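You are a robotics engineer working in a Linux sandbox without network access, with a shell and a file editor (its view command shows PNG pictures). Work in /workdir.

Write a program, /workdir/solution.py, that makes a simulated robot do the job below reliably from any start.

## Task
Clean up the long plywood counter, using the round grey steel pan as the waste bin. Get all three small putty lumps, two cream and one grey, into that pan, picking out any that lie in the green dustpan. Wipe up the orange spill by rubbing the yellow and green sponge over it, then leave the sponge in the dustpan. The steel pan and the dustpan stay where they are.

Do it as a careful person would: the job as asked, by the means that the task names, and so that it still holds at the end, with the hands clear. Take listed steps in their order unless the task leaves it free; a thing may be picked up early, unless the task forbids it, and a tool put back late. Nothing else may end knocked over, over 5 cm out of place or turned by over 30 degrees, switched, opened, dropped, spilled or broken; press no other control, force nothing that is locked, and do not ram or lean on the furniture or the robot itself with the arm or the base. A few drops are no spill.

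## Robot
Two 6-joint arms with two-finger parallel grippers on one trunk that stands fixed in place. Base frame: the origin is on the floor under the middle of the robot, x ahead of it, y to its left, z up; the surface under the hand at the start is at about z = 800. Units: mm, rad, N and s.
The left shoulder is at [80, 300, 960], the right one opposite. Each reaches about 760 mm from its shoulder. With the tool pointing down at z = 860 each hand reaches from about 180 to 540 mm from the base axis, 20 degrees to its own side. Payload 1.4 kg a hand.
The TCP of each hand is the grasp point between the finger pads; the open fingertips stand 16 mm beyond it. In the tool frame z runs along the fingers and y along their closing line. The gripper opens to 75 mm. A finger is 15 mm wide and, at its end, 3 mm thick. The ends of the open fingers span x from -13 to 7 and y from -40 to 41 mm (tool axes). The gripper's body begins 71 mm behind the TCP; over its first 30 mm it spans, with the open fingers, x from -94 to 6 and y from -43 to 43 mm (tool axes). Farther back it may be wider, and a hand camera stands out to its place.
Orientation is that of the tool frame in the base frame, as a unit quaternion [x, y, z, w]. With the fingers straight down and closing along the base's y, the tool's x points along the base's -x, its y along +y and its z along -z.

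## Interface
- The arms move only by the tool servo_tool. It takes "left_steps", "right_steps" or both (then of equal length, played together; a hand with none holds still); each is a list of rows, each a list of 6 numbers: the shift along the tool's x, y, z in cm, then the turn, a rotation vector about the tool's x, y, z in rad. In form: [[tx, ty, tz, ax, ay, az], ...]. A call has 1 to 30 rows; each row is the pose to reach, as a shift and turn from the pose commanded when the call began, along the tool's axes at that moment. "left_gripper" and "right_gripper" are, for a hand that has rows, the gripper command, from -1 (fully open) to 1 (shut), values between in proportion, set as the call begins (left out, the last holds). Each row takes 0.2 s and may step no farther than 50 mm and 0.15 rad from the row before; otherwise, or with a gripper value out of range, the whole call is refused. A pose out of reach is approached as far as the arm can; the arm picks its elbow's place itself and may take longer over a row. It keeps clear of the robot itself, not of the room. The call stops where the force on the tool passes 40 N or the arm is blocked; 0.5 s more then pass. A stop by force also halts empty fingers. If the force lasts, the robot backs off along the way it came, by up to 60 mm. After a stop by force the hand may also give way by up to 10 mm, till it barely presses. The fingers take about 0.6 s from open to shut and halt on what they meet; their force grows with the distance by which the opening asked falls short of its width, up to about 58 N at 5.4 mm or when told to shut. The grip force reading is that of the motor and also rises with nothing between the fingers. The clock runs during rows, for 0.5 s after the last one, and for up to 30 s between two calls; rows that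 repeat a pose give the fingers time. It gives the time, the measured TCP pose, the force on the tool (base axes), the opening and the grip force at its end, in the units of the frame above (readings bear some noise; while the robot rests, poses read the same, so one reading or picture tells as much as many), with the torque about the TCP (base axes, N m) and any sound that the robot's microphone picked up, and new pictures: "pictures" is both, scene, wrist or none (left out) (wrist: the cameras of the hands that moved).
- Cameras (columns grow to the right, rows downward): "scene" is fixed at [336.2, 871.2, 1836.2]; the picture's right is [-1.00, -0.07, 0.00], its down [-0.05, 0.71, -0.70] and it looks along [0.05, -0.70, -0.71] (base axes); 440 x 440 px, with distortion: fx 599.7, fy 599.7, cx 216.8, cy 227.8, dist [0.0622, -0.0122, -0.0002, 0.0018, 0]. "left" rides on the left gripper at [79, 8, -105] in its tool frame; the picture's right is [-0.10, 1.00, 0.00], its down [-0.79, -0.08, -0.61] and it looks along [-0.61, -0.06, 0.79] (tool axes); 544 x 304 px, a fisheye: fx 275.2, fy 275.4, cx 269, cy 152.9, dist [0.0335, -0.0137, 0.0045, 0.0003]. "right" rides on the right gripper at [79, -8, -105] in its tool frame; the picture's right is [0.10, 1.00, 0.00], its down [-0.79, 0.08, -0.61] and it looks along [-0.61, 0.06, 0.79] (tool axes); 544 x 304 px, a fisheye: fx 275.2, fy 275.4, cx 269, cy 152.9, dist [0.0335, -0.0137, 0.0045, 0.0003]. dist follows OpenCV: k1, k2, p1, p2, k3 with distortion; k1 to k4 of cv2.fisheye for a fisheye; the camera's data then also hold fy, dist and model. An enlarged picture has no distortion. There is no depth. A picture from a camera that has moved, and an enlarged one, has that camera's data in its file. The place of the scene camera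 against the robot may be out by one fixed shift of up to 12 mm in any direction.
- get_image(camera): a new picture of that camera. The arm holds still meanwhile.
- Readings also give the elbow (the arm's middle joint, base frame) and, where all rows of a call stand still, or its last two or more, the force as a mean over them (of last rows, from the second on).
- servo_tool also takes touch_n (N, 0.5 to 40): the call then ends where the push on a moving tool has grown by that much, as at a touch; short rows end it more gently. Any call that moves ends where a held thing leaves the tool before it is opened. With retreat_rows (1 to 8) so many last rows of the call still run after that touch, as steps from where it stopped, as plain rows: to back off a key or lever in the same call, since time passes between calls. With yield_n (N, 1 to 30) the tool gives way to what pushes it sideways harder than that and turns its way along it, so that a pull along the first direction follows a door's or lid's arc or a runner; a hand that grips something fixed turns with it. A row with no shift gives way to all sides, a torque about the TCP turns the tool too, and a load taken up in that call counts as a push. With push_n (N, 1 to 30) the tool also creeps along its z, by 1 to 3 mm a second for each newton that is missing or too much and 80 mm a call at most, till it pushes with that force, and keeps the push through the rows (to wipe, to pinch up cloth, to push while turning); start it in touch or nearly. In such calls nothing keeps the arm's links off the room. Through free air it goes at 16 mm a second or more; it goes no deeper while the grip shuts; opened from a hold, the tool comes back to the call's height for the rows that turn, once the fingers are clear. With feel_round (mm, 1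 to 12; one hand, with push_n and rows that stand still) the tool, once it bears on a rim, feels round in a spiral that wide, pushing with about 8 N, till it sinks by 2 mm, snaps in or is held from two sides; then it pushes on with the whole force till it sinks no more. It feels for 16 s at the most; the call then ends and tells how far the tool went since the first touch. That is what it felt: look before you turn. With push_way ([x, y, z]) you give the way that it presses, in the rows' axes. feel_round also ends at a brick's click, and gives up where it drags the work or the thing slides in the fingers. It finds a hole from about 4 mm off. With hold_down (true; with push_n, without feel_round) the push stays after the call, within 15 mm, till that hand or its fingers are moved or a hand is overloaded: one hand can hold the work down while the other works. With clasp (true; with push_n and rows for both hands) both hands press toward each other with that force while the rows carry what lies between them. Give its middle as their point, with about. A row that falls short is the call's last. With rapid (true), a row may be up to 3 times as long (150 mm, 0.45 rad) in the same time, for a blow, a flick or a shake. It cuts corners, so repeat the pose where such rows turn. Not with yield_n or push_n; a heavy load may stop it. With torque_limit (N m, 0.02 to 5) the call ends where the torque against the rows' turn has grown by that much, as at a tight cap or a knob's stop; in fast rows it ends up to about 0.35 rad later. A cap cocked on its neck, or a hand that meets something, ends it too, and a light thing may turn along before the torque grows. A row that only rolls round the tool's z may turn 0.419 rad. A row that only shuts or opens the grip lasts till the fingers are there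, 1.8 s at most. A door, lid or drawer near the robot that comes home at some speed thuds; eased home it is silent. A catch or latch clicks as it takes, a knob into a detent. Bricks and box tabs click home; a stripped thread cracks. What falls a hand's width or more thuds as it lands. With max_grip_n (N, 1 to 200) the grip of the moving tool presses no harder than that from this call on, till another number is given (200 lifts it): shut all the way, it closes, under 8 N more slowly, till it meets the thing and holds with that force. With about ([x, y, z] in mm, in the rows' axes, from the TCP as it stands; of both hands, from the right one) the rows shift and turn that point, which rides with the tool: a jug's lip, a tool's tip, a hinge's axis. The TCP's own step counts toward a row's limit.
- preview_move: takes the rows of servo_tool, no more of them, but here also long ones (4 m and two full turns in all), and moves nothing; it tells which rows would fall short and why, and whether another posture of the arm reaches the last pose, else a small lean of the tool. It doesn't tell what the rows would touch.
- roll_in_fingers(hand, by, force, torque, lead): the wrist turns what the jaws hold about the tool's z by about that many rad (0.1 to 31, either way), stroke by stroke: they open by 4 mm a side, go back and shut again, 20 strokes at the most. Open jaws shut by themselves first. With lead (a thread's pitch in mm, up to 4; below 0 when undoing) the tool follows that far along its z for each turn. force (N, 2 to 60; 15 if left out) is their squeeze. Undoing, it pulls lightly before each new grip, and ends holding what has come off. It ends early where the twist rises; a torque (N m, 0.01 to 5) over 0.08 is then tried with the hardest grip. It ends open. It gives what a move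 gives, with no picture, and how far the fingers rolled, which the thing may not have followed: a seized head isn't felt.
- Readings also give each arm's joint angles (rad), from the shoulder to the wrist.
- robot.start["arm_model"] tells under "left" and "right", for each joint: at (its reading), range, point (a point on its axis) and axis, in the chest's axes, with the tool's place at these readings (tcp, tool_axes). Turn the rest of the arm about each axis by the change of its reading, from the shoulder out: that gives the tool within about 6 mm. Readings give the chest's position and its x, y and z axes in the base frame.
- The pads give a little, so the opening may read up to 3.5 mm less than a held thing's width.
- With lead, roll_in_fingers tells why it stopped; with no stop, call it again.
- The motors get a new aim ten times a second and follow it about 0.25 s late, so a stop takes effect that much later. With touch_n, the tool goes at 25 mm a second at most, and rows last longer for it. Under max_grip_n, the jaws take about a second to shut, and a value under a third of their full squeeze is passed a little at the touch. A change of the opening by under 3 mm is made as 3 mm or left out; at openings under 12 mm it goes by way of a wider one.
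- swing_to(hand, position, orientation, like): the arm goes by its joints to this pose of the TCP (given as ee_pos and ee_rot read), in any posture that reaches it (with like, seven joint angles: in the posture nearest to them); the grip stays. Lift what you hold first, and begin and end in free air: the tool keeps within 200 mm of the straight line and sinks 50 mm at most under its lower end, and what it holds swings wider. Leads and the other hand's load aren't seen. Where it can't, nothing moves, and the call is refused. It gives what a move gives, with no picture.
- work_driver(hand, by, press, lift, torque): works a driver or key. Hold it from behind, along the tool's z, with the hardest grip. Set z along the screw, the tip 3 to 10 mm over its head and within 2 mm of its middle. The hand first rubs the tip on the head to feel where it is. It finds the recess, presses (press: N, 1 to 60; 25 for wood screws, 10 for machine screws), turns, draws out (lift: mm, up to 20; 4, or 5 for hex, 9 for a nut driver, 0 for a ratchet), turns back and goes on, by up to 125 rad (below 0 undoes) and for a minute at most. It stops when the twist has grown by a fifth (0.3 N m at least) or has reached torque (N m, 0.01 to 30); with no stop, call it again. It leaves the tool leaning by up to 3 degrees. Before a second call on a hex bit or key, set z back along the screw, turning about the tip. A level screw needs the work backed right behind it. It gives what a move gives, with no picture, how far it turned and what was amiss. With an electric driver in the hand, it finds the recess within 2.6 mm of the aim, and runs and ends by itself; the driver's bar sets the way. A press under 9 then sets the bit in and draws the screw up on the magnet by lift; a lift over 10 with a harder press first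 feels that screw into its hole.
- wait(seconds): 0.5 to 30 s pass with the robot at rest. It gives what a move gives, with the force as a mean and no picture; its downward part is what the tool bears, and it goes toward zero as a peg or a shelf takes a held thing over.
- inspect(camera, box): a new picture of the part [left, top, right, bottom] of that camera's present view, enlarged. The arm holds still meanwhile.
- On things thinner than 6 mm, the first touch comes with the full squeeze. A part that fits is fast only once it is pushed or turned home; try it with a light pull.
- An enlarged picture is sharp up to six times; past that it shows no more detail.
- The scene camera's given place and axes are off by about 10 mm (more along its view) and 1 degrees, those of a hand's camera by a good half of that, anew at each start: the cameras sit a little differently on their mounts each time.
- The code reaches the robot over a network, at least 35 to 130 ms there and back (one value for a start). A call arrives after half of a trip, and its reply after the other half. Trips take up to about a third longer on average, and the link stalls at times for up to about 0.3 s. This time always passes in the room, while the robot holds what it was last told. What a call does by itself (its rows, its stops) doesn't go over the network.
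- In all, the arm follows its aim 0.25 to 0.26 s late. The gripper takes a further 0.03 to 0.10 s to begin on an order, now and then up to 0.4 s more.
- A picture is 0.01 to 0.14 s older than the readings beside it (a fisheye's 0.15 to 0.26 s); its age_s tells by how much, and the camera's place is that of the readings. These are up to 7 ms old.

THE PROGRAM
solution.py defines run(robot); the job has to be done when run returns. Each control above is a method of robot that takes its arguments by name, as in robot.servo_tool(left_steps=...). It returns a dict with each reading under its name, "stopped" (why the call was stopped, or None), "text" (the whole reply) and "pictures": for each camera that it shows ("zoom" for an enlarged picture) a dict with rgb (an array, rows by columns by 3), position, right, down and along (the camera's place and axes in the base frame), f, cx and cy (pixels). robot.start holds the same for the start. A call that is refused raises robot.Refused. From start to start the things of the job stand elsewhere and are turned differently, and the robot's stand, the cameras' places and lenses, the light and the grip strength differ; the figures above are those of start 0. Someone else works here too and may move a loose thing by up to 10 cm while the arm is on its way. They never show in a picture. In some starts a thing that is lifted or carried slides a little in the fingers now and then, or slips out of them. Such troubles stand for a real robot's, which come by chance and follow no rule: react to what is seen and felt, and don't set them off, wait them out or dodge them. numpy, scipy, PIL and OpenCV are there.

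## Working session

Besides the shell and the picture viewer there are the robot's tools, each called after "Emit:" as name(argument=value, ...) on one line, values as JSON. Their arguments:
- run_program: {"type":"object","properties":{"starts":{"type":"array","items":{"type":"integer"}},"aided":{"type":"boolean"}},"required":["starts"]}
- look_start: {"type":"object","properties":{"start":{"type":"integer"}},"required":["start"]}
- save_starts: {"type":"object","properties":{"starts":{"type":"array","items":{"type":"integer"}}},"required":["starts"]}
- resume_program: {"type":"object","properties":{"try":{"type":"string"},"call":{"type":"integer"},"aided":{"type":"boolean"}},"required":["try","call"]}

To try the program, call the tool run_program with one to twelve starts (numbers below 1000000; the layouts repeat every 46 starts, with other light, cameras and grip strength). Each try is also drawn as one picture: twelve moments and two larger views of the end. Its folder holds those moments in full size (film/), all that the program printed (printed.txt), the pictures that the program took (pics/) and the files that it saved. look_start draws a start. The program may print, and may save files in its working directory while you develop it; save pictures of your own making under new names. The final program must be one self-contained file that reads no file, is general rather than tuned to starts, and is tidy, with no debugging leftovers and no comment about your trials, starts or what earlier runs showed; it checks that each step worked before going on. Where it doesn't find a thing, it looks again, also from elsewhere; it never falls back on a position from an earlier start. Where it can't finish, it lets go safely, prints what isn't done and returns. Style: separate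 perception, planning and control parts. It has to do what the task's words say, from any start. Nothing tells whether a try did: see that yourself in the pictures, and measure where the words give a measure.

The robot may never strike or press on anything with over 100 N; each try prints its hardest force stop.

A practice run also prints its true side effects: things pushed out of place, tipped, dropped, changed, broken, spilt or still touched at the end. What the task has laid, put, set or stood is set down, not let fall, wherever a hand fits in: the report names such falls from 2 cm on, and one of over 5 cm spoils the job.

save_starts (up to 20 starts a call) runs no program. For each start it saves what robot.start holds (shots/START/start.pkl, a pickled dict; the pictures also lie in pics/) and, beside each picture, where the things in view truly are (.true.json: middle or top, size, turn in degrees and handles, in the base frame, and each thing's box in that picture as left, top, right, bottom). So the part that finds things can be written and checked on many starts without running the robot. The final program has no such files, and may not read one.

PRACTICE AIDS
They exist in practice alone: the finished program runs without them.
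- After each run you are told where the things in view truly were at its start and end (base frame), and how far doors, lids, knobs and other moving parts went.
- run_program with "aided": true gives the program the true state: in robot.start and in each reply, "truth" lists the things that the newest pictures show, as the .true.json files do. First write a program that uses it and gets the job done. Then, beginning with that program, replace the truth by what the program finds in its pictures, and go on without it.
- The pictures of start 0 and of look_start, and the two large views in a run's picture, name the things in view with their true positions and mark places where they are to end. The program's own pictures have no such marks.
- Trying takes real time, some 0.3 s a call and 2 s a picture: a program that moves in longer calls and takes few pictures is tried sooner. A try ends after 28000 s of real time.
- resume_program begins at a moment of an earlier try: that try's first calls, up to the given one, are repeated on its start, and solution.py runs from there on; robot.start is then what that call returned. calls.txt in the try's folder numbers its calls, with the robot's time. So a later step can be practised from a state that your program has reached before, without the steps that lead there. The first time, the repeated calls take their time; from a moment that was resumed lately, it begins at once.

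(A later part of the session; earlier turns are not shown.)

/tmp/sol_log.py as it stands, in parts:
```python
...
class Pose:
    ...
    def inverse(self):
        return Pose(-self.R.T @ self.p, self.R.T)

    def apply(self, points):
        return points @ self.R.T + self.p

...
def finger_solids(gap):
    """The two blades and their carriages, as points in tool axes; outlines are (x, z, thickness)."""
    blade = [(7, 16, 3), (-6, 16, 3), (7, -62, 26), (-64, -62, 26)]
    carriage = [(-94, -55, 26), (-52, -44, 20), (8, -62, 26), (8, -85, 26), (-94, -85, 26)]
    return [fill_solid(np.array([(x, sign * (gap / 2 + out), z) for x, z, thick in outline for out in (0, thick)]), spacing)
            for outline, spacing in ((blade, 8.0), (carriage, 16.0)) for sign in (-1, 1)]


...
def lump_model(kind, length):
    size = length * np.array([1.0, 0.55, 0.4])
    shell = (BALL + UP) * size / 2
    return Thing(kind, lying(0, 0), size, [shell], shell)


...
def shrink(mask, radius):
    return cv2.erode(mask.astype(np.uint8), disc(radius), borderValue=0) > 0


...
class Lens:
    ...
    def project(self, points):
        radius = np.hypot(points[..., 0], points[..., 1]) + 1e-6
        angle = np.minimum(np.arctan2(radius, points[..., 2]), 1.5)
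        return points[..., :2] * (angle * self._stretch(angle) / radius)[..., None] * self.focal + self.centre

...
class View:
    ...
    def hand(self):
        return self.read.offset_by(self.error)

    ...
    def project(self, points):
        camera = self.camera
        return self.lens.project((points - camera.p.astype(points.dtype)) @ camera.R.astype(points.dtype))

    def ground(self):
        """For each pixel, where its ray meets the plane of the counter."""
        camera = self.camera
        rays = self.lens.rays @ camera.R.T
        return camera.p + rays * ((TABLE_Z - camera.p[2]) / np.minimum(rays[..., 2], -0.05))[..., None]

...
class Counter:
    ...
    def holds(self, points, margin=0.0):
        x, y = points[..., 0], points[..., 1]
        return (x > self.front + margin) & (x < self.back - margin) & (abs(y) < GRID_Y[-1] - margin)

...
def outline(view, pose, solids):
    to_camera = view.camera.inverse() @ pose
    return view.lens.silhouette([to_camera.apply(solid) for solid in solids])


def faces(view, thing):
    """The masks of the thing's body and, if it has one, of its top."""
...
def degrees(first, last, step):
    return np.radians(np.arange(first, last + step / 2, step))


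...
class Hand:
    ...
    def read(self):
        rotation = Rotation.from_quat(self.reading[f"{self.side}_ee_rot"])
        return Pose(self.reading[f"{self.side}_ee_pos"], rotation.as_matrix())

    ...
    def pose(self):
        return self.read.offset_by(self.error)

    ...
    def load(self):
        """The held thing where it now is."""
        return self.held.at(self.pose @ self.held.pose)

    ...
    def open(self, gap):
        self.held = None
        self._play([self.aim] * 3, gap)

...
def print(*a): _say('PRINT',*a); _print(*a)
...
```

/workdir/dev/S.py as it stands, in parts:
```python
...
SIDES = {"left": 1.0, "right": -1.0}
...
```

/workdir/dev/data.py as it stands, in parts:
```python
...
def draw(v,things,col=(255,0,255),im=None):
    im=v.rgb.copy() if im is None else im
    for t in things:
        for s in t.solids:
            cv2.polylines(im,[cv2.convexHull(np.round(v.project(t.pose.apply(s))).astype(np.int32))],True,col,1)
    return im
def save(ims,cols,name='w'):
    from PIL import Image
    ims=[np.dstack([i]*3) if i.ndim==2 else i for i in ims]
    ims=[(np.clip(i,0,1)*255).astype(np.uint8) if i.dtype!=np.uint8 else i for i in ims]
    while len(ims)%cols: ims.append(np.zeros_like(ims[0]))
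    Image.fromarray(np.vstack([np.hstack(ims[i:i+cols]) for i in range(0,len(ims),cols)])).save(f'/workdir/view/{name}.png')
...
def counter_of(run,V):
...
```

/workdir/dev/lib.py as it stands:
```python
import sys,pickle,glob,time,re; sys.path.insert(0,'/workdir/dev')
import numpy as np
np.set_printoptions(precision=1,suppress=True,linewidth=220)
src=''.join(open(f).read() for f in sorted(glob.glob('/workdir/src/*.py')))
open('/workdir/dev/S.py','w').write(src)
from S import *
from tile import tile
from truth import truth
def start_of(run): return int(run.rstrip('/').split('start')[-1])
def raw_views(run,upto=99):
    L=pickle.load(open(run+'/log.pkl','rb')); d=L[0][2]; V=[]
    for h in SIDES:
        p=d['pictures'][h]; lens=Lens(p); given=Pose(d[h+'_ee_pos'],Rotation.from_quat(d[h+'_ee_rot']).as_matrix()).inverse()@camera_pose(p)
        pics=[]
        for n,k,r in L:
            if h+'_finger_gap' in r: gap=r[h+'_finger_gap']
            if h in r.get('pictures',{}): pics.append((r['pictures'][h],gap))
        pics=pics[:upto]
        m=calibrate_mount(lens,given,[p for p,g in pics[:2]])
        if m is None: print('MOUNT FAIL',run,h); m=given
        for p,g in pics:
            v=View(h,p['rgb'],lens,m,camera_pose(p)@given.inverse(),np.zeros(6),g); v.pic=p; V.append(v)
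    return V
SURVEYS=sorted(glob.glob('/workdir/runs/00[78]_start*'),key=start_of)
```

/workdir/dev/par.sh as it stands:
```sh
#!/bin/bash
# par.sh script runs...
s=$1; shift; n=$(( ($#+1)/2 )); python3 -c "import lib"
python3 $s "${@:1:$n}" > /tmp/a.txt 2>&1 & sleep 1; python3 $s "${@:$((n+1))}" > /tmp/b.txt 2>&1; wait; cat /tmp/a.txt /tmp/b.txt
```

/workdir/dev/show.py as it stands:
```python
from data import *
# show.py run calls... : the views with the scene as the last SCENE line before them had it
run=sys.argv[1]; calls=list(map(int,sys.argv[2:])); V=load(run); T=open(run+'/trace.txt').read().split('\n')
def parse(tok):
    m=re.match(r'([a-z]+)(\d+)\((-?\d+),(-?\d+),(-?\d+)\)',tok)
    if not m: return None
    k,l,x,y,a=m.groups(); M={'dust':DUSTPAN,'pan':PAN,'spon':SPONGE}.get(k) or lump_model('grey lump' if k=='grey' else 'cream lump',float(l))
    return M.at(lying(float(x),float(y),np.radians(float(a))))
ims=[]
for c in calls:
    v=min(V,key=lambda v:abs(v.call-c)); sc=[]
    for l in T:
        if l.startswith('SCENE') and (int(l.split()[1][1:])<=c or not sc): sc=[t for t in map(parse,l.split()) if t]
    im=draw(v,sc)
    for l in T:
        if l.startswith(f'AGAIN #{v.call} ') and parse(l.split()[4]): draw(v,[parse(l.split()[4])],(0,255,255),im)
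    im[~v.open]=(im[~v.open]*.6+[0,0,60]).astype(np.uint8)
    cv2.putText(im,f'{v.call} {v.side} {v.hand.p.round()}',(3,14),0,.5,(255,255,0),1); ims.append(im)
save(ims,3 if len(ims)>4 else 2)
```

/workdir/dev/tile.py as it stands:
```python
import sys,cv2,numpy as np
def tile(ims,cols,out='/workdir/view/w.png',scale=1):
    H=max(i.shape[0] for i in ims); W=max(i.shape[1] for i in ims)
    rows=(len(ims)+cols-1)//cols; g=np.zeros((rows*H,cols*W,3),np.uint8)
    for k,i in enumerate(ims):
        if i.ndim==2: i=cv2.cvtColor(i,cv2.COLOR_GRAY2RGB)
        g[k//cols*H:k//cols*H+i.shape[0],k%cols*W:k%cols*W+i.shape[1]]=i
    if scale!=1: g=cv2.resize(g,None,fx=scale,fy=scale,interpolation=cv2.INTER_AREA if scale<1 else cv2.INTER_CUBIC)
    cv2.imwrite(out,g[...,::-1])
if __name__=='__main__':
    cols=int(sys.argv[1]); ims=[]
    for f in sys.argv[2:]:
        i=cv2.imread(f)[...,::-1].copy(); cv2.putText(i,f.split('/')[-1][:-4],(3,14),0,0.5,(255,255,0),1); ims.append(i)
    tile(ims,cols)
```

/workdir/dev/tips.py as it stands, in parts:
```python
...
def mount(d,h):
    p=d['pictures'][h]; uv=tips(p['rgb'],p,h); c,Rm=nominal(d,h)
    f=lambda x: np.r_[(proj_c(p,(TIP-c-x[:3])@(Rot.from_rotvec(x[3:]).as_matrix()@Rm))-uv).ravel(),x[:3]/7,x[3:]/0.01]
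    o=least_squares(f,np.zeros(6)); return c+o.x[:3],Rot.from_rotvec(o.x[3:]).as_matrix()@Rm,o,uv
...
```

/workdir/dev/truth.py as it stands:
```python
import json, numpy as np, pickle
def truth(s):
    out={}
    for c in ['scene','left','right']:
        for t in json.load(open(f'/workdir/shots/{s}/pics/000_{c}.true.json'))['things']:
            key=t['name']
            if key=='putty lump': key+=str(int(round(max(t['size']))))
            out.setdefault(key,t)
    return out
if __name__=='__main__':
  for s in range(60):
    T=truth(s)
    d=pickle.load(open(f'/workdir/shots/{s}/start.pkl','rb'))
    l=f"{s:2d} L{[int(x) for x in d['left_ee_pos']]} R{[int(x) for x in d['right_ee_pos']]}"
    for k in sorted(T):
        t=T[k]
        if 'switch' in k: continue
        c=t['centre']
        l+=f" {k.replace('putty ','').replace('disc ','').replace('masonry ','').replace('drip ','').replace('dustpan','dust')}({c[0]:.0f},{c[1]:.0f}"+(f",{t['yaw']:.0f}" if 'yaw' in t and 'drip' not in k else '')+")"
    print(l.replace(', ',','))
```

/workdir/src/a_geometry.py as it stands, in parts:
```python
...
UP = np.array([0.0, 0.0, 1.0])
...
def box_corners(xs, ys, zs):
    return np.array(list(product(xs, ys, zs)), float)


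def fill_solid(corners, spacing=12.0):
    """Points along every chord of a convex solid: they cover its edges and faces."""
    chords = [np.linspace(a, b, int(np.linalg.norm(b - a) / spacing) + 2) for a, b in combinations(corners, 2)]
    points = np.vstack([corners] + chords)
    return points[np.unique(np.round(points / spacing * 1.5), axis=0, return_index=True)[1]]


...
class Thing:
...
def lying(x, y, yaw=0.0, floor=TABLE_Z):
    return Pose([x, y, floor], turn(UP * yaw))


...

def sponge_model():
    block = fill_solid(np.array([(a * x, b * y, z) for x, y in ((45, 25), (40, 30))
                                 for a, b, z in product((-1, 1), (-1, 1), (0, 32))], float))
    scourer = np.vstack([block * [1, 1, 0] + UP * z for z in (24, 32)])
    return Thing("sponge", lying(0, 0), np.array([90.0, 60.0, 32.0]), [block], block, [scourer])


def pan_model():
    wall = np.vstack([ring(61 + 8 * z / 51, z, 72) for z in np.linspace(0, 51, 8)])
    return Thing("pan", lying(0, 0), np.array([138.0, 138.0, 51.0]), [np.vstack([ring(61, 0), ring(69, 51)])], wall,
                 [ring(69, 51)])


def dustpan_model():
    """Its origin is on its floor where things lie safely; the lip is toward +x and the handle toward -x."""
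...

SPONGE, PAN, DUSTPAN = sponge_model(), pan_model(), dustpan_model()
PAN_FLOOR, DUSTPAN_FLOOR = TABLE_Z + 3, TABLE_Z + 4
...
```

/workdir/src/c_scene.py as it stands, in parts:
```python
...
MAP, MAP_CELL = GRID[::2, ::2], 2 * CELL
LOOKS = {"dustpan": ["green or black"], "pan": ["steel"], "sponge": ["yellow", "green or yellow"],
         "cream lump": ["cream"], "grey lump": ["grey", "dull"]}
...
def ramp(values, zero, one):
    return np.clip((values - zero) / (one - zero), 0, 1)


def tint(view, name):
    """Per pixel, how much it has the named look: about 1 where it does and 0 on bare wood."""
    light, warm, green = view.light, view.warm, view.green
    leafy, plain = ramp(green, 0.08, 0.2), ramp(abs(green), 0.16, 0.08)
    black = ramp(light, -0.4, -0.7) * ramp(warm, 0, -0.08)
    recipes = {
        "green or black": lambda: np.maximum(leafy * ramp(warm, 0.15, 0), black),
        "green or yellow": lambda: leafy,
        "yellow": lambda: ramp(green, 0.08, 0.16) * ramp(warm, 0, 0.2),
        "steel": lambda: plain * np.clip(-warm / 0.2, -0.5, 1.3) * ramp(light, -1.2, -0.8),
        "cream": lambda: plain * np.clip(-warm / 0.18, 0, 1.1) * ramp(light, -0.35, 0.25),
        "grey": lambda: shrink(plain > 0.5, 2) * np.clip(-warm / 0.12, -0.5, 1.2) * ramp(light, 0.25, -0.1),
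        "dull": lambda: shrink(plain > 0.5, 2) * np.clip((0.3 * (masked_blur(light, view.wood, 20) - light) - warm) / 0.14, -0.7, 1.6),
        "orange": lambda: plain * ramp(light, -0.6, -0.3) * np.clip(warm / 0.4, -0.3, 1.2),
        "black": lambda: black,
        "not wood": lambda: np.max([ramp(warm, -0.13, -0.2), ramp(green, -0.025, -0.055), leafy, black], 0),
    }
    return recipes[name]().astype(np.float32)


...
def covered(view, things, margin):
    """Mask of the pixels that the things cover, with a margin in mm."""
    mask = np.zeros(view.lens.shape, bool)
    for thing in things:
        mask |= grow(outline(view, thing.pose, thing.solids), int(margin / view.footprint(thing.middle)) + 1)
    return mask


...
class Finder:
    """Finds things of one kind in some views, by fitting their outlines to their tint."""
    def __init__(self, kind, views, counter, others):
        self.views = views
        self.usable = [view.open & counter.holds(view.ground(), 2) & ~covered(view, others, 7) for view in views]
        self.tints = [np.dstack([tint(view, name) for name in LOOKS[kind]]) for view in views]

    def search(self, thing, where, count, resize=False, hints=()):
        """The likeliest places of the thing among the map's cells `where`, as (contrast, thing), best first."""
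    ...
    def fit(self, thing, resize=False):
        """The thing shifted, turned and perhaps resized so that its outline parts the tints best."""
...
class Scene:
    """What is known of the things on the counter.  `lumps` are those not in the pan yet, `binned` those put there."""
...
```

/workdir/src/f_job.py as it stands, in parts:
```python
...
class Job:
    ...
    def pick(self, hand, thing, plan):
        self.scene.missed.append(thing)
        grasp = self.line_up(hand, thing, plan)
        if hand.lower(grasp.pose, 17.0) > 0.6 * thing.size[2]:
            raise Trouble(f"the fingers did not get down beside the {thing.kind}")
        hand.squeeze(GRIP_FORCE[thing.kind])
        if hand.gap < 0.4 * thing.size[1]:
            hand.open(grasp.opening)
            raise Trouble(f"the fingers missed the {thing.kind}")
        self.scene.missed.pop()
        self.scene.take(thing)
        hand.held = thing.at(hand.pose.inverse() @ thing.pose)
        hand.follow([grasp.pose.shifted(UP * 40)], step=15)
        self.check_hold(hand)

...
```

```bash
cd /workdir/dev && cat > calls.py <<'E'
from lib import *
run,a,b=sys.argv[1],int(sys.argv[2]),int(sys.argv[3]); L=pickle.load(open(run+'/log.pkl','rb'))
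for i in range(a,b+1):
    n,k,r=L[i]
    for s in SIDES:
        if s+'_steps' in k:
            R=Rotation.from_quat(r[s+'_ee_rot']).as_matrix()
            print(i,s[0],len(k[s+'_steps']),'step',R@np.array(k[s+'_steps'][-1][:3])*10,'->',np.array(r[s+'_ee_pos']),'z',R[:,2]*100,'y',R[:,1]*100,'F',r[s+'_contact_force'],r[s+'_finger_gap'],r.get('stopped') or '')
E
python3 calls.py ../runs/016_start104 195 213; awk '/SCENE #194/{n=1} n' ../runs/016_start104/trace.txt | head -12 | cut -c1-170; python3 - <<'E'
import json
for t in json.load(open('/workdir/shots/12/pics/000_scene.true.json'))['things']:
    if t['name']=='sponge': print(t)
E
```

```text
195 r 30 step [-302.3   92.6  -33.3] -> [ 401.3 -117.2  891. ] z [-13.5  35.4 -92.6] y [-96.7 -25.3   4.4] F [-2.4, -1.2, -0.3] 74.8 
196 r 7 step [ -9.2  35.3 -10.4] -> [398.4 -80.6 879. ] z [-17.   37.8 -91. ] y [-91.3 -40.8   0.1] F [2.5, 0.3, 0.8] 74.8 
199 r 5 step [  1.3   3.3 -23.6] -> [401.6 -76.6 859.4] z [-16.6  38.1 -90.9] y [-91.1 -41.2  -0.6] F [-0.1, -1.1, 1.3] 74.8 
200 r 2 step [-2.2 -0.8 -4.2] -> [398.4 -76.8 852.6] z [-17.6  37.6 -91. ] y [-91.1 -41.3   0.5] F [-1.7, -1.7, 0.7] 74.8 
201 r 2 step [ 1.  -0.6  2.6] -> [398.1 -77.5 852.7] z [-17.6  37.5 -91. ] y [-91.1 -41.2   0.7] F [-2.3, -1.9, 0.5] 74.8 
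202 r 2 step [1.3 0.1 2.5] -> [398.6 -77.9 853.1] z [-17.6  37.5 -91. ] y [-91.2 -41.1   0.7] F [-1.0, -0.4, -1.2] 74.8 
205 r 2 step [ 1.5 -0.6  2.5] -> [399.4 -78.1 853.4] z [-17.2  37.6 -91. ] y [-91.6 -40.2   0.7] F [3.2, 2.1, -0.7] 74.8 
206 r 2 step [ 0.7 -0.3  2.2] -> [399.8 -78.2 855.1] z [-16.5  38.1 -91. ] y [-92.1 -39.    0.3] F [1.4, 0.6, -0.5] 74.8 
207 r 6 step [  0.3  -0.1 -21.2] -> [400.7 -76.9 843.1] z [-15.4  38.7 -90.9] y [-92.1 -38.9  -1. ] F [-3.7, -1.4, 2.3] 74.8 
208 r 4 step [ -0.6  -1.2 -11.9] -> [397.1 -78.5 832.9] z [-16.6  38.  -91. ] y [-92.1 -39.    0.5] F [-5.2, -3.2, 3.4] 74.8 
209 r 3 step [ 2.9  0.1 -5.4] -> [395.5 -80.4 826.2] z [-18.2  37.2 -91. ] y [-92.  -39.2   2.4] F [-3.6, -2.6, 2.1] 74.8 
210 r 3 step [4.6 1.9 1.4] -> [404.8 -77.1 823.7] z [-15.2  38.1 -91.2] y [-92.  -39.3  -1.1] F [-0.3, -0.3, 0.3] 74.8 
211 r 3 step [-4.7 -1.3  4. ] -> [402.8 -78.  823.7] z [-15.7  37.7 -91.3] y [-91.8 -39.7  -0.6] F [1.3, 1.3, -0.9] 74.8 
212 r 1 step [-0.  0.  0.] -> [402.7 -77.5 823.9] z [-15.8  37.7 -91.3] y [-91.7 -39.8  -0.6] F [2.9, 1.0, -0.2] 24.6 
213 r 6 step [-2.5  0.4 41.6] -> [397.4 -80.3 859.5] z [-17.6  36.5 -91.4] y [-91.9 -39.5   1.9] F [0.3, 0.0, -3.3] 24.6 
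SCENE #194 dust219(550,-270,1) pan138(624,8,0) spon90(395,-78,114) binned 3 spill 393 clutter 5604 []
travel #196 t385 r [396.6 -82.8 880.2] lag [-0.5  2.  -1.7] gap 74.8 err [-1.8 -2.2  1.2] [ 0.5 -0.2 -0.4]
  look #198 0.78 [ 0.7 -2.5  1.2] [0.4 0.1 0. ]
AGAIN #198 spon90(395,-78,114) -> spon90(399,-77,114) 0.88
  settle 4 #202 t391 r [399.3 -80.4 854.3] lag [0.4 1.1 1.5] gap 74.8 miss [0.8 0.5 2.1]
  look #204 0.73 [ 2.  -3.4  0.9] [0.7 0.2 1. ]
AGAIN #204 spon90(399,-77,114) -> spon90(401,-79,115) 0.89
  settle 2 #206 t394 r [401.8 -81.6 856. ] lag [1.3 0.5 4.2] gap 74.8 miss [ 0.3 -0.2  0.5]
  lower 5 #211 t401 r [404.8 -81.4 824.6] lag [ 0.9 -0.4  2.4] gap 74.8 miss [-2.7 -0.4  3.9]
SQUEEZE #212 t405 r [404.7 -80.9 824.8] lag [ 1.  -0.9  2.2] gap 24.6 10.8
follow #213 t407 r [399.4 -83.7 860.4] lag [2.7 1.9 8.1] gap 24.6 miss [2.7 1.9 8.1]
travel #214 t412 r [485.9  15.2 857.7] lag [ 0.4  1.6 -2.9] gap 24.6 err [-3.4 -1.9  0.9] [ 0.5 -0.4 -0. ]
{'name': 'sponge', 'centre': [396.0, -78.0, 816.0], 'corners': [[442.0, -106.0, 803.0], [405.0, -25.0, 817.0], [350.0, -50.0, 829.0], [387.0, -131.0, 803.0]], 'top_z': 832.0, 'box': [172, 211, 217, 252]}
```

```bash
cd /workdir && grep -E "SQUEEZE" runs/016_start126/trace.txt | tail -1; awk '/SQUEEZE/{n++} n==4' runs/016_start126/trace.txt | head -14 | cut -c1-130;  cd dev; python3 - <<'E'
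import subprocess,re
T=open('../runs/016_start126/trace.txt').read()
n=int(re.findall(r'SQUEEZE #(\d+)',T)[-1])
subprocess.run(['python3','show.py','../runs/016_start126']+[str(n+d) for d in (-5,4,14,17,20,24)])
E
```

```text
SQUEEZE #195 t381 r [522.7 -17.5 830. ] lag [-3.1 -1.  -8.7] gap 30.4 9.3
SQUEEZE #195 t381 r [522.7 -17.5 830. ] lag [-3.1 -1.  -8.7] gap 30.4 9.3
follow #196 t383 r [518.  -20.2 857.2] lag [ 2.8  2.2 11.2] gap 24.1 miss [ 2.8  2.2 11.2]
travel #197 t386 r [447.8 145.5 865. ] lag [-0.7  0.3 -5. ] gap 24.1 err [-3.5 -1.6 -1.1] [0.2 0.  0.2]
  look #199 0.79 [-3.8 -1.  -2.2] [ 0.1 -0.4  0.1]
follow #200 t390 r [448.9 148.5 832.6] lag [ -1.8  -2.7 -13.6] gap 24.1 miss [ -1.8  -2.7 -13.6]
follow #201 t395 r [459.1 141.5 834.7] lag [-12.    4.3 -15.7] gap 24.1 miss [-12.    4.3 -15.7]
follow #202 t400 r [459.1 141.5 834.7] lag [-12.    4.3 -15.7] gap 24.1 miss [-12.    4.3 -15.7]
follow #203 t401 r [449.1 139.2 834.5] lag [-21.   -4.4 -15.5] gap 24.1 miss [-21.   -4.4 -15.5]
follow #204 t406 r [440.3 130.4 834.7] lag [-12.2   4.4 -15.7] gap 24.1 miss [-12.2   4.4 -15.7]
follow #205 t411 r [441.4 130.2 834.2] lag [-13.3   4.6 -15.2] gap 24.1 miss [-13.3   4.6 -15.2]
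follow #206 t413 r [430.1 132.8 871.3] lag [-2.   2.  -1.3] gap 23.4 miss [-2.   2.  -1.3]
travel #207 t416 r [509.9  12.3 900.9] lag [ 1.8 -0.8  9.1] gap 23.4 err [-4.4 -1.6 -0. ] [ 0.3 -0.3  0.2]
  look #209 0.90 [-6.3  0.2  0.1] [-0.1 -0.2  0.3]
travel #210 t419 r [425.3 -37.7 863.9] lag [-1.1  0.8  6.1] gap 23.4 err [-3.3 -0.3  0. ] [ 0.3 -0.2  0. ]
```

View /workdir/view/w.png

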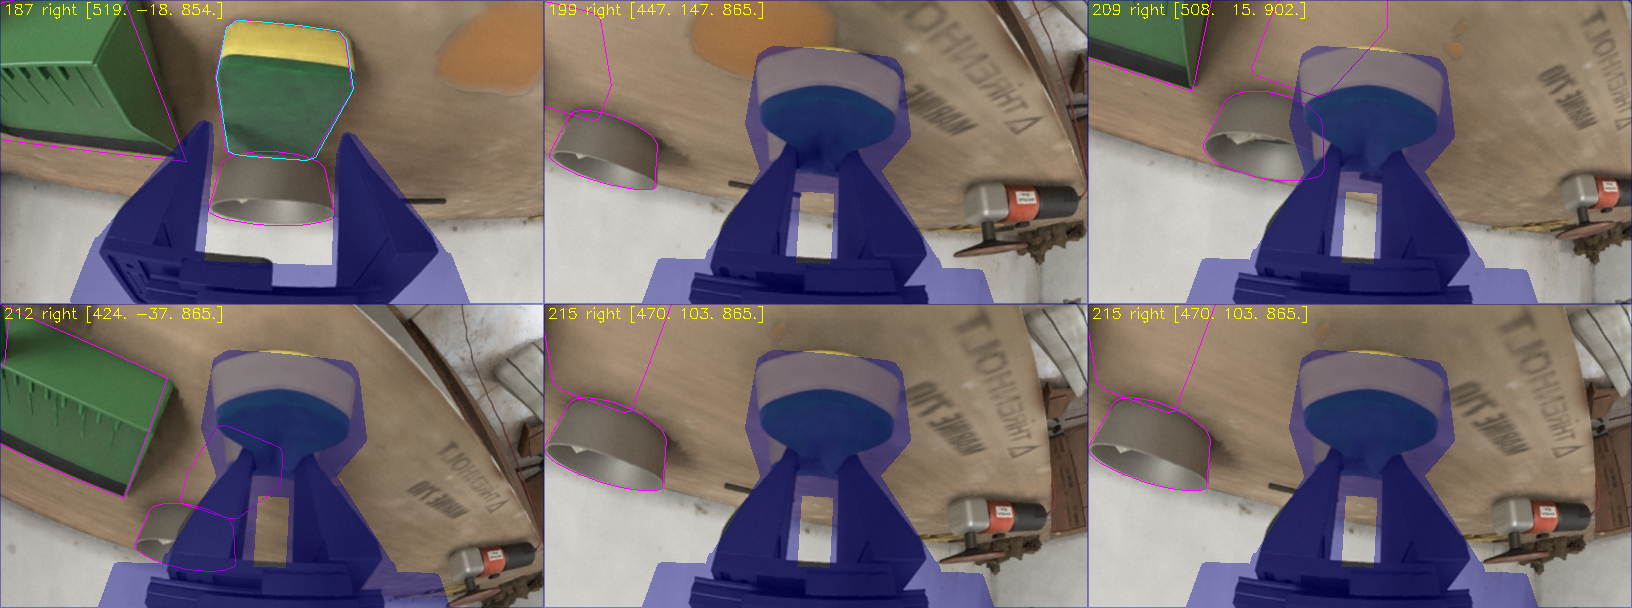

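```bash
cd /workdir && python3 - <<'E'
def sub(f,a,b,n=1):
    s=open(f).read(); assert s.count(a)>=1,(f,a); open(f,'w').write(s.replace(a,b,n))
f='src/a_geometry.py'
s=open(f).read(); a=s.index("def sponge_model"); b=s.index("def pan_model")
s=s[:a]+'''def sponge_model(width, height):
    block = fill_solid(np.vstack([box_corners((-x, x), (-y, y), (0, height)) for x, y in ((45, width / 2 - 5), (40, width / 2))]))
    top = np.vstack([block * [1, 1, 0] + UP * z for z in (height - 8, height)])
    return Thing("sponge", lying(0, 0), np.array([90.0, width, height]), [block], block, [top])


'''+s[b:]
s=s.replace("SPONGE, PAN, DUSTPAN = sponge_model(), pan_model(), dustpan_model()","SPONGE, SPONGE_ON_EDGE, PAN, DUSTPAN = sponge_model(60, 32), sponge_model(32, 60), pan_model(), dustpan_model()")
open(f,'w').write(s)
f='src/c_scene.py'
sub(f,'''        self.usable = [view.open & counter.holds(view.ground(), 2) & ~covered(view, others, 7) for view in views]
''','''        self.usable = [view.open & (kind == "sponge" or counter.holds(view.ground(), 2)) & ~covered(view, others, 7)
                       for view in views]
''')
sub('src/f_job.py',"hand.gap < 0.4 * thing.size[1]","hand.gap < 0.3 * thing.size[1]")
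E
cd dev; cat > t_sp.py <<'E'
from data import *
for run in sys.argv[1:]:
    V=load(run); C=counter_of(run,V); line=f'{start_of(run)}'
    i=next(i for i,v in enumerate(V) if v.held and v.held[0]=='sponge')
    sc=Scene(C); where=sc.area
    for name,W in (('before',V[i-14:i-2]),('end',V[-12:])):
        F=Finder('sponge',W,C,[]); line+=' | '+name
        for M in SPONGE,SPONGE_ON_EDGE:
            R=F.search(M,where,3); line+=' '+' '.join(f'{c:.2f}({t.pose.p[0]:.0f},{t.pose.p[1]:.0f},{np.degrees(t.yaw)%180:.0f})' if k==0 else f'{c:.2f}' for k,(c,t) in enumerate(R[:2]))+';'
            if name=='before' and M is SPONGE: t=R[0][1]
    for v in V[i-2:i]:
        r=Finder('sponge',[v],C,[]).fit(t); line+=f' hover {((r.pose.p-t.pose.p)@v.hand.R)[:2]}'
    print(line,flush=True)
E
./par.sh t_sp.py ../runs/016* ../runs/015*
```

```text
104 | before 0.84(394,-77,114) 0.00; 0.36(394,-77,135) 0.00; | end 0.11(596,-274,54) 0.10; 0.36(592,-267,39) 0.03; hover [ 1.5 -3.7] hover [ 3.9 -4.6]
105 | before 0.89(472,-67,173) 0.00; 0.35(472,-56,177) 0.04; | end 0.42(563,-266,55); 0.20(546,-255,60); hover [2.  1.2] hover [ 0.8 -0.6]
121 | before 0.90(352,-86,23) 0.00; 0.37(358,-99,20) 0.00; | end 0.42(508,-277,87) 0.03; 0.10(447,-256,86); hover [ 1.6 -1.4] hover [ 1.2 -1.6]
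126 | before 0.90(525,-19,3) 0.01; 0.32(500,-33,100) 0.01; | end 0.43(583,-217,56) 0.02; 0.19(559,-210,70); hover [0.8 1.6] hover [0.3 2. ]
135 | before 0.85(455,-58,70) 0.00; 0.30(442,-54,72) 0.03; | end 0.41(563,-270,59); 0.21(547,-261,60); hover [ 3.1 -0.7] hover [ 4.9 -2.5]
97 | before 0.90(403,1,93) 0.00; 0.37(390,0,94) 0.00; | end 0.45(573,-223,31); 0.23(550,-214,48) 0.04; hover [ 1.4 -1.4] hover [ 0.6 -2.5]
101 | before 0.81(361,-60,73) 0.00; 0.27(349,-59,75) 0.00; | end 0.25(433,-260,93); 0.11(435,-224,24) 0.08; hover [1.1 0.2] hover [1.2 0.7]
102 | before 0.85(385,-25,72) 0.00; 0.26(373,-20,72) -0.00; | end 0.44(511,-235,89); 0.16(494,-221,77); hover [ 7.2 -1.1] hover [ 8.2 -1.4]
```

```bash
cd /workdir/dev && cat > t_sp2.py <<'E'
from data import *
run='../runs/016_start104'; V=load(run); C=counter_of(run,V)
v=next(v for v in V if v.call==204); t=Finder('sponge',[v],C,[]).fit(SPONGE.at(lying(395,-78,np.radians(114))))
print(t.pose.p,np.degrees(t.yaw),v.hand.inverse().apply(t.middle),v.mount.p,v.gap)
k=3; im=cv2.resize(v.rgb,None,fx=k,fy=k,interpolation=cv2.INTER_CUBIC)
def poly(P,col,hull=True):
    q=np.round((v.project(P)+.5)*k).astype(np.int32); cv2.polylines(im,[cv2.convexHull(q) if hull else q],hull,col,1)
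poly(t.points,(0,255,255)); poly(t.pose.apply(t.cap[0]),(0,255,255))
for s in finger_solids(75)[:2]: poly(v.hand.apply(s),(255,0,255))
for y in (-37.5,37.5):
    p=v.hand.apply(np.array([0,y,16.])); poly(np.array([p,p-UP*8,p-UP*25]),(255,0,0),False)
save([im[:700,350:1300]],1)
run='../runs/015_start101'; V=load(run)
save([draw(v,[SPONGE.at(lying(433,-260,np.radians(93)))]) for v in V[-6:]],3,'w2')
E
python3 t_sp2.py
```

```text
[400. -79. 800.] 115.27323954473516 [15.6  0.8 34.4] [  79.1   -6.2 -106.7] 74.8
```

View /workdir/view/w.png

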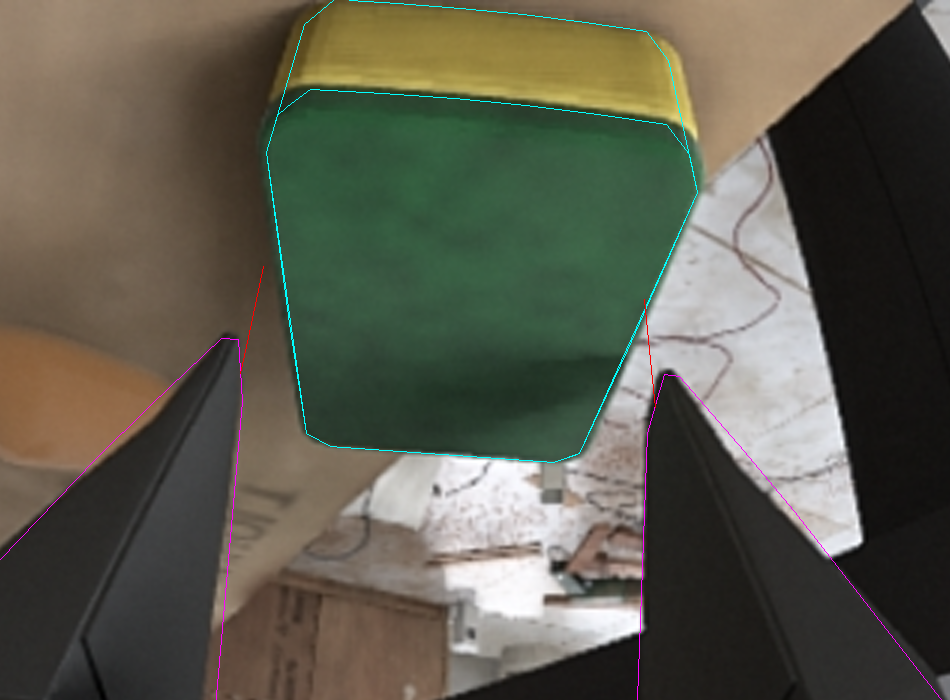

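View /workdir/view/w2.png

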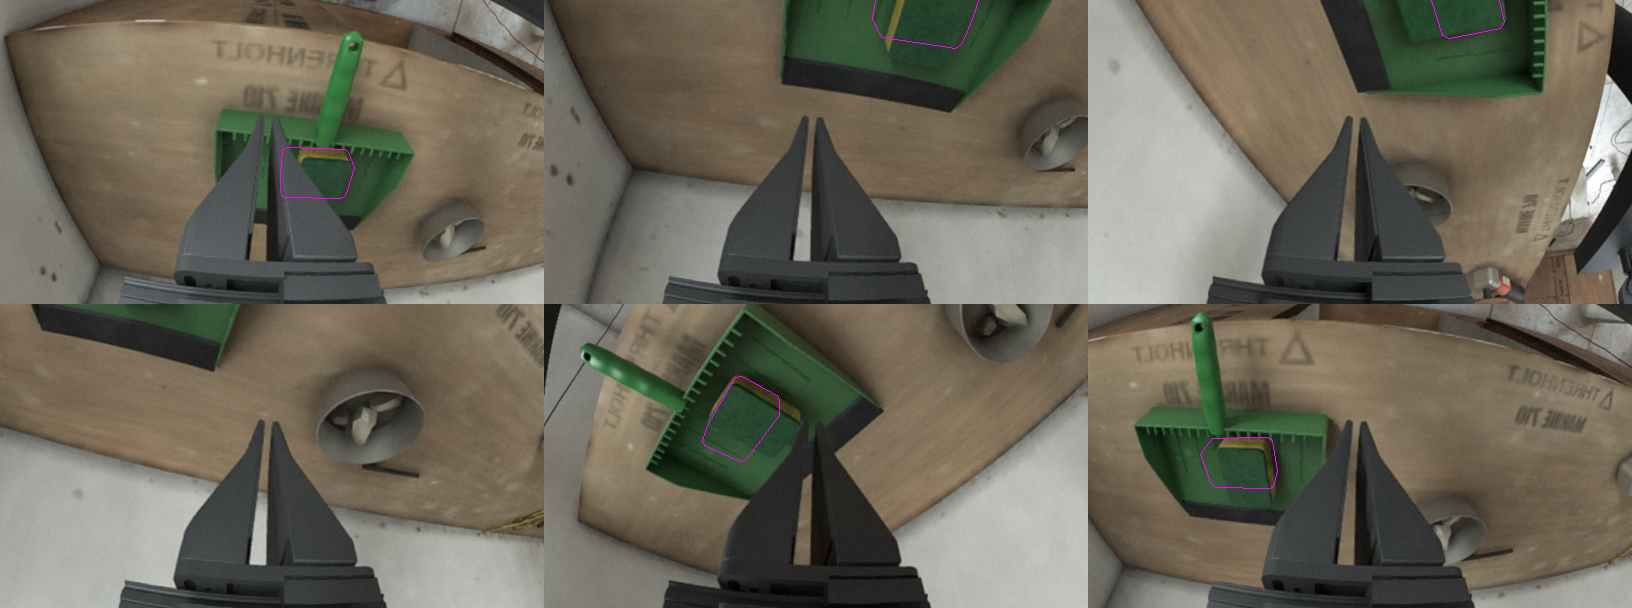

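```bash
cd /workdir/dev && cat > t_col2.py <<'E'
from data import *
for run in sys.argv[1:]:
    V=load(run); T=open(run+'/trace.txt').read(); m=re.search(r'SCENE #\d+ dust219\((\S+)\) \S+ spon90\((\S+)\)',T)
    (dx,dy,da),(sx,sy,sa)=[list(map(float,g.split(','))) for g in m.groups()]
    S_=SPONGE.at(lying(sx,sy,np.radians(sa))); D=DUSTPAN.at(lying(dx,dy,np.radians(da)))
    for side in SIDES:
        a=[];b=[]
        for v in V[:14]:
            if v.side!=side: continue
            cap=shrink(faces(v,S_)[1],3)&v.open; fl=shrink(outline(v,D.pose,[fill_solid(box_corners((-60,90),(-100,100),(0,4)))]),3)&v.open&(v.green>.12)
            X=np.dstack([v.light,v.warm,v.green]); a.append(X[cap]); b.append(X[fl])
        a,b=np.vstack(a),np.vstack(b)
        f=lambda x:np.percentile(x,[10,50,90],axis=0).T*100
        if len(a)>50 and len(b)>50: print(start_of(run),side[0],'scourer',*f(a).round().astype(int),'dustpan',*f(b).round().astype(int),'ratio',*[(np.percentile(x[:,1]/x[:,2],[10,50,90])*10).round().astype(int) for x in (a,b)])
E
./par.sh t_col2.py ../runs/016* ../runs/015*
```

```text
104 l scourer [-62 -47 -32] [-50 -47 -43] [28 37 43] dustpan [-81 -52 -29] [-36 -31 -23] [31 39 44] ratio [-16 -13 -11] [-10  -8  -6]
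104 r scourer [-59 -50 -40] [-52 -48 -45] [34 38 47] dustpan [-73 -45 -34] [-37 -34 -30] [32 38 44] ratio [-14 -12 -11] [-10  -9  -7]
105 l scourer [-52 -43 -29] [-49 -46 -43] [26 33 39] dustpan [-80 -51 -28] [-37 -31 -17] [31 38 45] ratio [-17 -14 -12] [-10  -9  -4]
105 r scourer [-58 -52 -43] [-54 -50 -45] [32 42 49] dustpan [-74 -45 -33] [-38 -35 -30] [32 38 44] ratio [-14 -12 -11] [-10  -9  -8]
121 l scourer [-71 -56 -44] [-48 -45 -41] [27 36 41] dustpan [-89 -57 -34] [-36 -31 -21] [32 39 43] ratio [-15 -13 -11] [-10  -8  -5]
121 r scourer [-67 -59 -50] [-52 -48 -45] [34 40 47] dustpan [-74 -44 -31] [-38 -34 -30] [33 39 44] ratio [-14 -12 -11] [-10  -9  -7]
126 l scourer [-69 -60 -47] [-49 -45 -42] [26 36 43] dustpan [-91 -56 -39] [-36 -31 -19] [31 38 46] ratio [-16 -13 -11] [-10  -9  -4]
126 r scourer [-66 -55 -45] [-50 -47 -42] [28 37 45] dustpan [-73 -46 -35] [-37 -34 -30] [33 39 45] ratio [-15 -13 -11] [-10  -9  -7]
135 l scourer [-58 -45 -34] [-49 -46 -42] [27 34 40] dustpan [-83 -52 -27] [-36 -31 -22] [31 38 43] ratio [-16 -13 -12] [-10  -9  -5]
135 r scourer [-62 -53 -45] [-52 -48 -44] [32 42 49] dustpan [-73 -45 -34] [-37 -34 -30] [33 38 44] ratio [-14 -12 -11] [-10  -9  -7]
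97 l scourer [-64 -56 -44] [-51 -47 -43] [31 38 45] dustpan [-80 -50 -32] [-36 -31 -23] [31 37 43] ratio [-14 -12 -11] [-10  -9  -6]
97 r scourer [-62 -54 -45] [-51 -46 -42] [30 38 45] dustpan [-70 -45 -34] [-37 -34 -29] [33 39 45] ratio [-15 -12 -11] [-10  -9  -7]
101 l scourer [-66 -54 -43] [-48 -44 -41] [27 36 41] dustpan [-84 -45 -26] [-37 -32 -19] [33 39 44] ratio [-15 -13 -11] [-10  -9  -5]
101 r scourer [-70 -63 -52] [-50 -47 -43] [33 38 45] dustpan [-75 -46 -33] [-38 -35 -30] [33 39 46] ratio [-14 -12 -11] [-10  -9  -7]
102 l scourer [-69 -59 -50] [-50 -46 -42] [30 38 44] dustpan [-84 -51 -33] [-36 -32 -24] [31 38 44] ratio [-14 -12 -11] [-10  -9  -6]
102 r scourer [-69 -62 -52] [-50 -47 -43] [32 39 45] dustpan [-73 -45 -33] [-38 -34 -30] [33 39 45] ratio [-14 -12 -11] [-10  -9  -7]
```

```bash
cd /workdir && python3 - <<'E'
def sub(f,a,b,n=1):
    s=open(f).read(); assert s.count(a)>=1,(f,a); open(f,'w').write(s.replace(a,b,n))
f='src/c_scene.py'
sub(f,'''"sponge": ["yellow", "green or yellow"]''','''"sponge": ["yellow", "scourer or yellow"]''')
sub(f,'''        "green or yellow": lambda: leafy,
''','''        "scourer or yellow": lambda: leafy * np.maximum(ramp(warm, -0.35, -0.42), ramp(warm, -0.15, 0)),
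''')
E
cd dev; ./par.sh t_sp.py ../runs/016* ../runs/015*
```

```text
104 | before 0.82(394,-78,114) 0.16; 0.46(393,-78,132) 0.22; | end 0.35(598,-276,38) 0.06; 0.65(592,-267,39) 0.12; hover [ 1.5 -3.7] hover [ 3.9 -4.6]
105 | before 0.89(471,-67,173) 0.17; 0.35(469,-80,172) 0.25; | end 0.85(563,-266,57) 0.14; 0.55(549,-258,57) 0.24; hover [1.  0.4] hover [0. 0.]
121 | before 0.88(352,-87,23) 0.17; 0.48(348,-73,23) 0.22; | end 0.82(507,-276,87) 0.13; 0.29(492,-277,87) 0.17; hover [ 0.8 -0.7] hover [ 0.8 -0.7]
126 | before 0.89(525,-19,6) 0.13; 0.41(498,-30,95) 0.20; | end 0.90(582,-216,56) 0.13; 0.52(567,-212,60) 0.19; hover [0.4 1. ] hover [-0.   0.5]
135 | before 0.82(454,-58,70) 0.16; 0.34(442,-51,70) 0.19; | end 0.87(563,-270,57) 0.12; 0.52(550,-263,58) 0.18; hover [ 2.8 -3.3] hover [ 4.8 -3. ]
97 | before 0.86(403,1,94) 0.13; 0.34(391,0,93) 0.19; | end 0.91(572,-222,30) 0.13; 0.49(563,-211,32) 0.18; hover [ 1.8 -1.4] hover [ 1.  -1.9]
101 | before 0.87(360,-60,74) 0.10; 0.33(347,-57,75) 0.19; | end 0.58(447,-250,0) 0.12; 0.40(442,-234,6) 0.19; hover [ 1.4 -0.4] hover [ 0.5 -0.1]
102 | before 0.84(384,-25,72) 0.13; 0.38(372,-19,70) 0.18; | end 0.85(512,-235,89) 0.13; 0.30(496,-236,89) 0.20; hover [ 6.5 -1.9] hover [ 8.1 -1.9]
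```

```bash
cd /workdir/dev && grep -B3 "SCENE #378" ../runs/016_start104/trace.txt | cut -c1-160; grep -h "SEARCH 12.*grey" ../runs/016_*/trace.txt | awk '{print $3,$4}' | sort -r | head -12 | tr '\n' ' '; python3 show.py ../runs/016_start104 378 378 378 378 >/dev/null; python3 - <<'E'
from data import *
V=load('../runs/016_start104'); W=[v for v in V if 340<v.call<=378][-6:]
t=lump_model('grey lump',36).at(lying(656,-175,np.radians(128)))
save([draw(v,[t]) for v in W],3)
E
```

```text
SPILL #378 0 
  SEARCH 12 0.12 crea40(840,412,109) 0.12 crea44(766,316,-59) 0.10 crea72(854,158,-89) 0.10 crea51(460,341,-105)
  SEARCH 12 0.45 grey36(656,-175,128) 0.26 grey36(444,-228,29) 0.24 grey36(440,126,101) 0.20 grey36(444,-346,-20)
SCENE #378 dust219(552,-270,0) pan138(625,8,0) None grey36(656,-175,128) binned 3 spill 0 clutter 5559 ['sponge']
0.45 grey36(656,-175,128) 0.39 grey36(656,-174,53) 0.33 grey36(656,-175,53) 0.32 grey36(656,-176,56) 0.30 grey36(656,-176,120) 0.29 grey36(437,177,101) 0.28 grey36(438,176,97) 0.27 grey36(440,124,106) 0.27 grey36(438,176,107) 0.26 grey36(440,124,96) 0.26 grey36(391,122,-142) 0.25 grey36(439,128,-83) 
```

View /workdir/view/w.png

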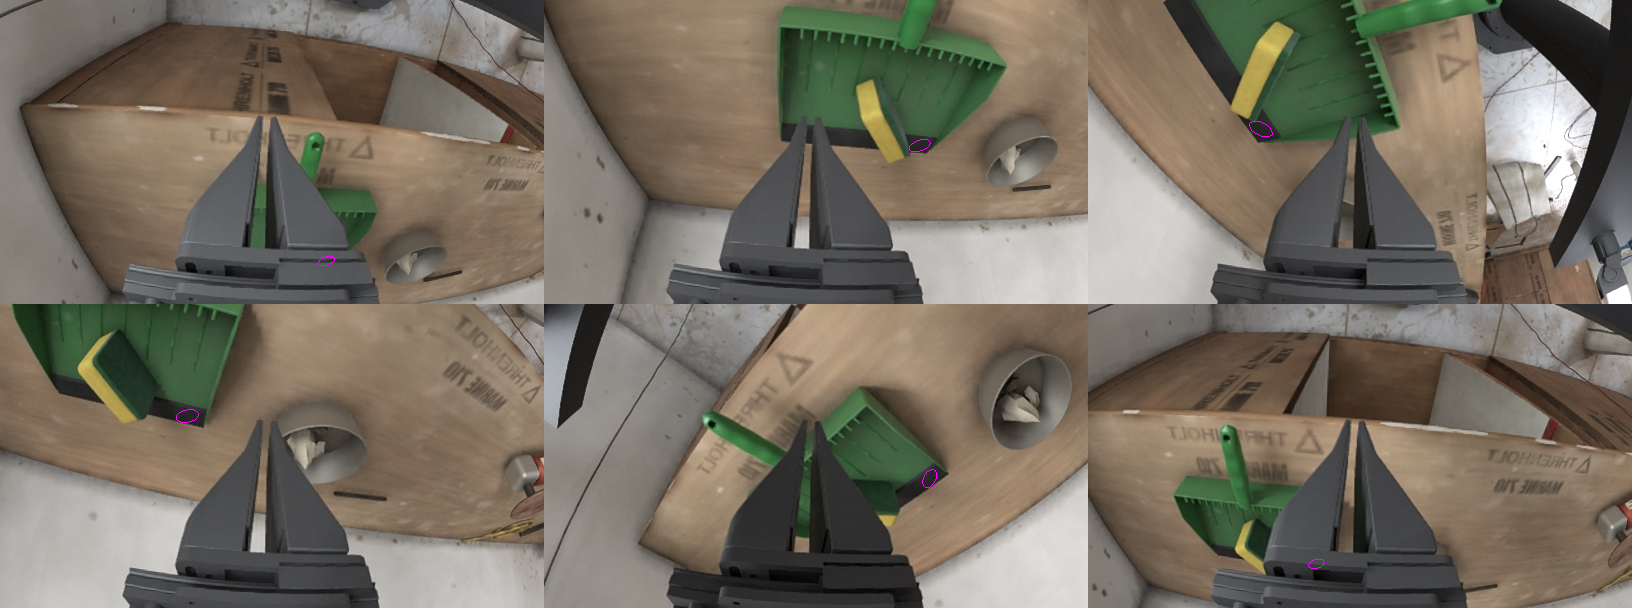

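```bash
cd /workdir/dev && cat > t_col3.py <<'E'
from data import *
for run in sys.argv[1:]:
    V=load(run); T=open(run+'/trace.txt').read(); m=re.search(r'SCENE #\d+ dust219\((\S+)\) .* grey36\((\S+)\)',T)
    (dx,dy,da),(sx,sy,sa)=[list(map(float,g.split(','))) for g in m.groups()]
    G=lump_model('grey lump',36).at(lying(sx,sy,np.radians(sa))); D=DUSTPAN.at(lying(dx,dy,np.radians(da)))
    a=[];b=[]
    for v in V[:16]:
        cap=shrink(faces(v,G)[0],2)&v.open; fl=shrink(outline(v,D.pose,[fill_solid(box_corners((104,128),(-100,100),(0,4)))]),1)&v.open&(v.green<.1)
        if cap.sum()>10: a.append(np.median(v.light[cap]))
        if fl.sum()>10 and v.side=='right': b.append(np.median(v.light[fl]))
    print(start_of(run),(np.array(a)*100).round().astype(int),(np.array(b)*100).round().astype(int))
E
./par.sh t_col3.py ../runs/016* ../runs/015*
```

```text
104 [-21 -18 -18 -18 -21 -31 -20 -25] [ -99  -95 -101  -94  -96  -97]
105 [-31 -20 -30 -28 -29 -21 -19 -17 -24 -37 -23 -31] [ -98  -96 -101  -91  -90  -86]
121 [-27 -26 -26 -27 -16 -30 -25 -30 -43 -24 -30] [-103  -95 -100  -92 -100  -94]
126 [-19 -18  -9 -20 -13 -14 -22 -28] [-103  -99 -101  -94  -94  -92]
135 [-33 -26 -31 -23 -28 -31 -30 -35 -28 -23 -28] [-100  -95 -100  -94  -95  -87]
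97 [-25 -21 -26 -15 -17 -18 -35 -59] [-101  -98 -101  -93  -93  -89]
101 [-31 -32 -33 -22 -24 -16 -20 -21 -24 -26 -36] [ -90 -109  -84  -98  -96  -99  -90]
102 [-32 -20 -32 -32 -18 -24 -24 -26 -43 -30 -64] [-105  -96 -102  -94  -97 -107]
```

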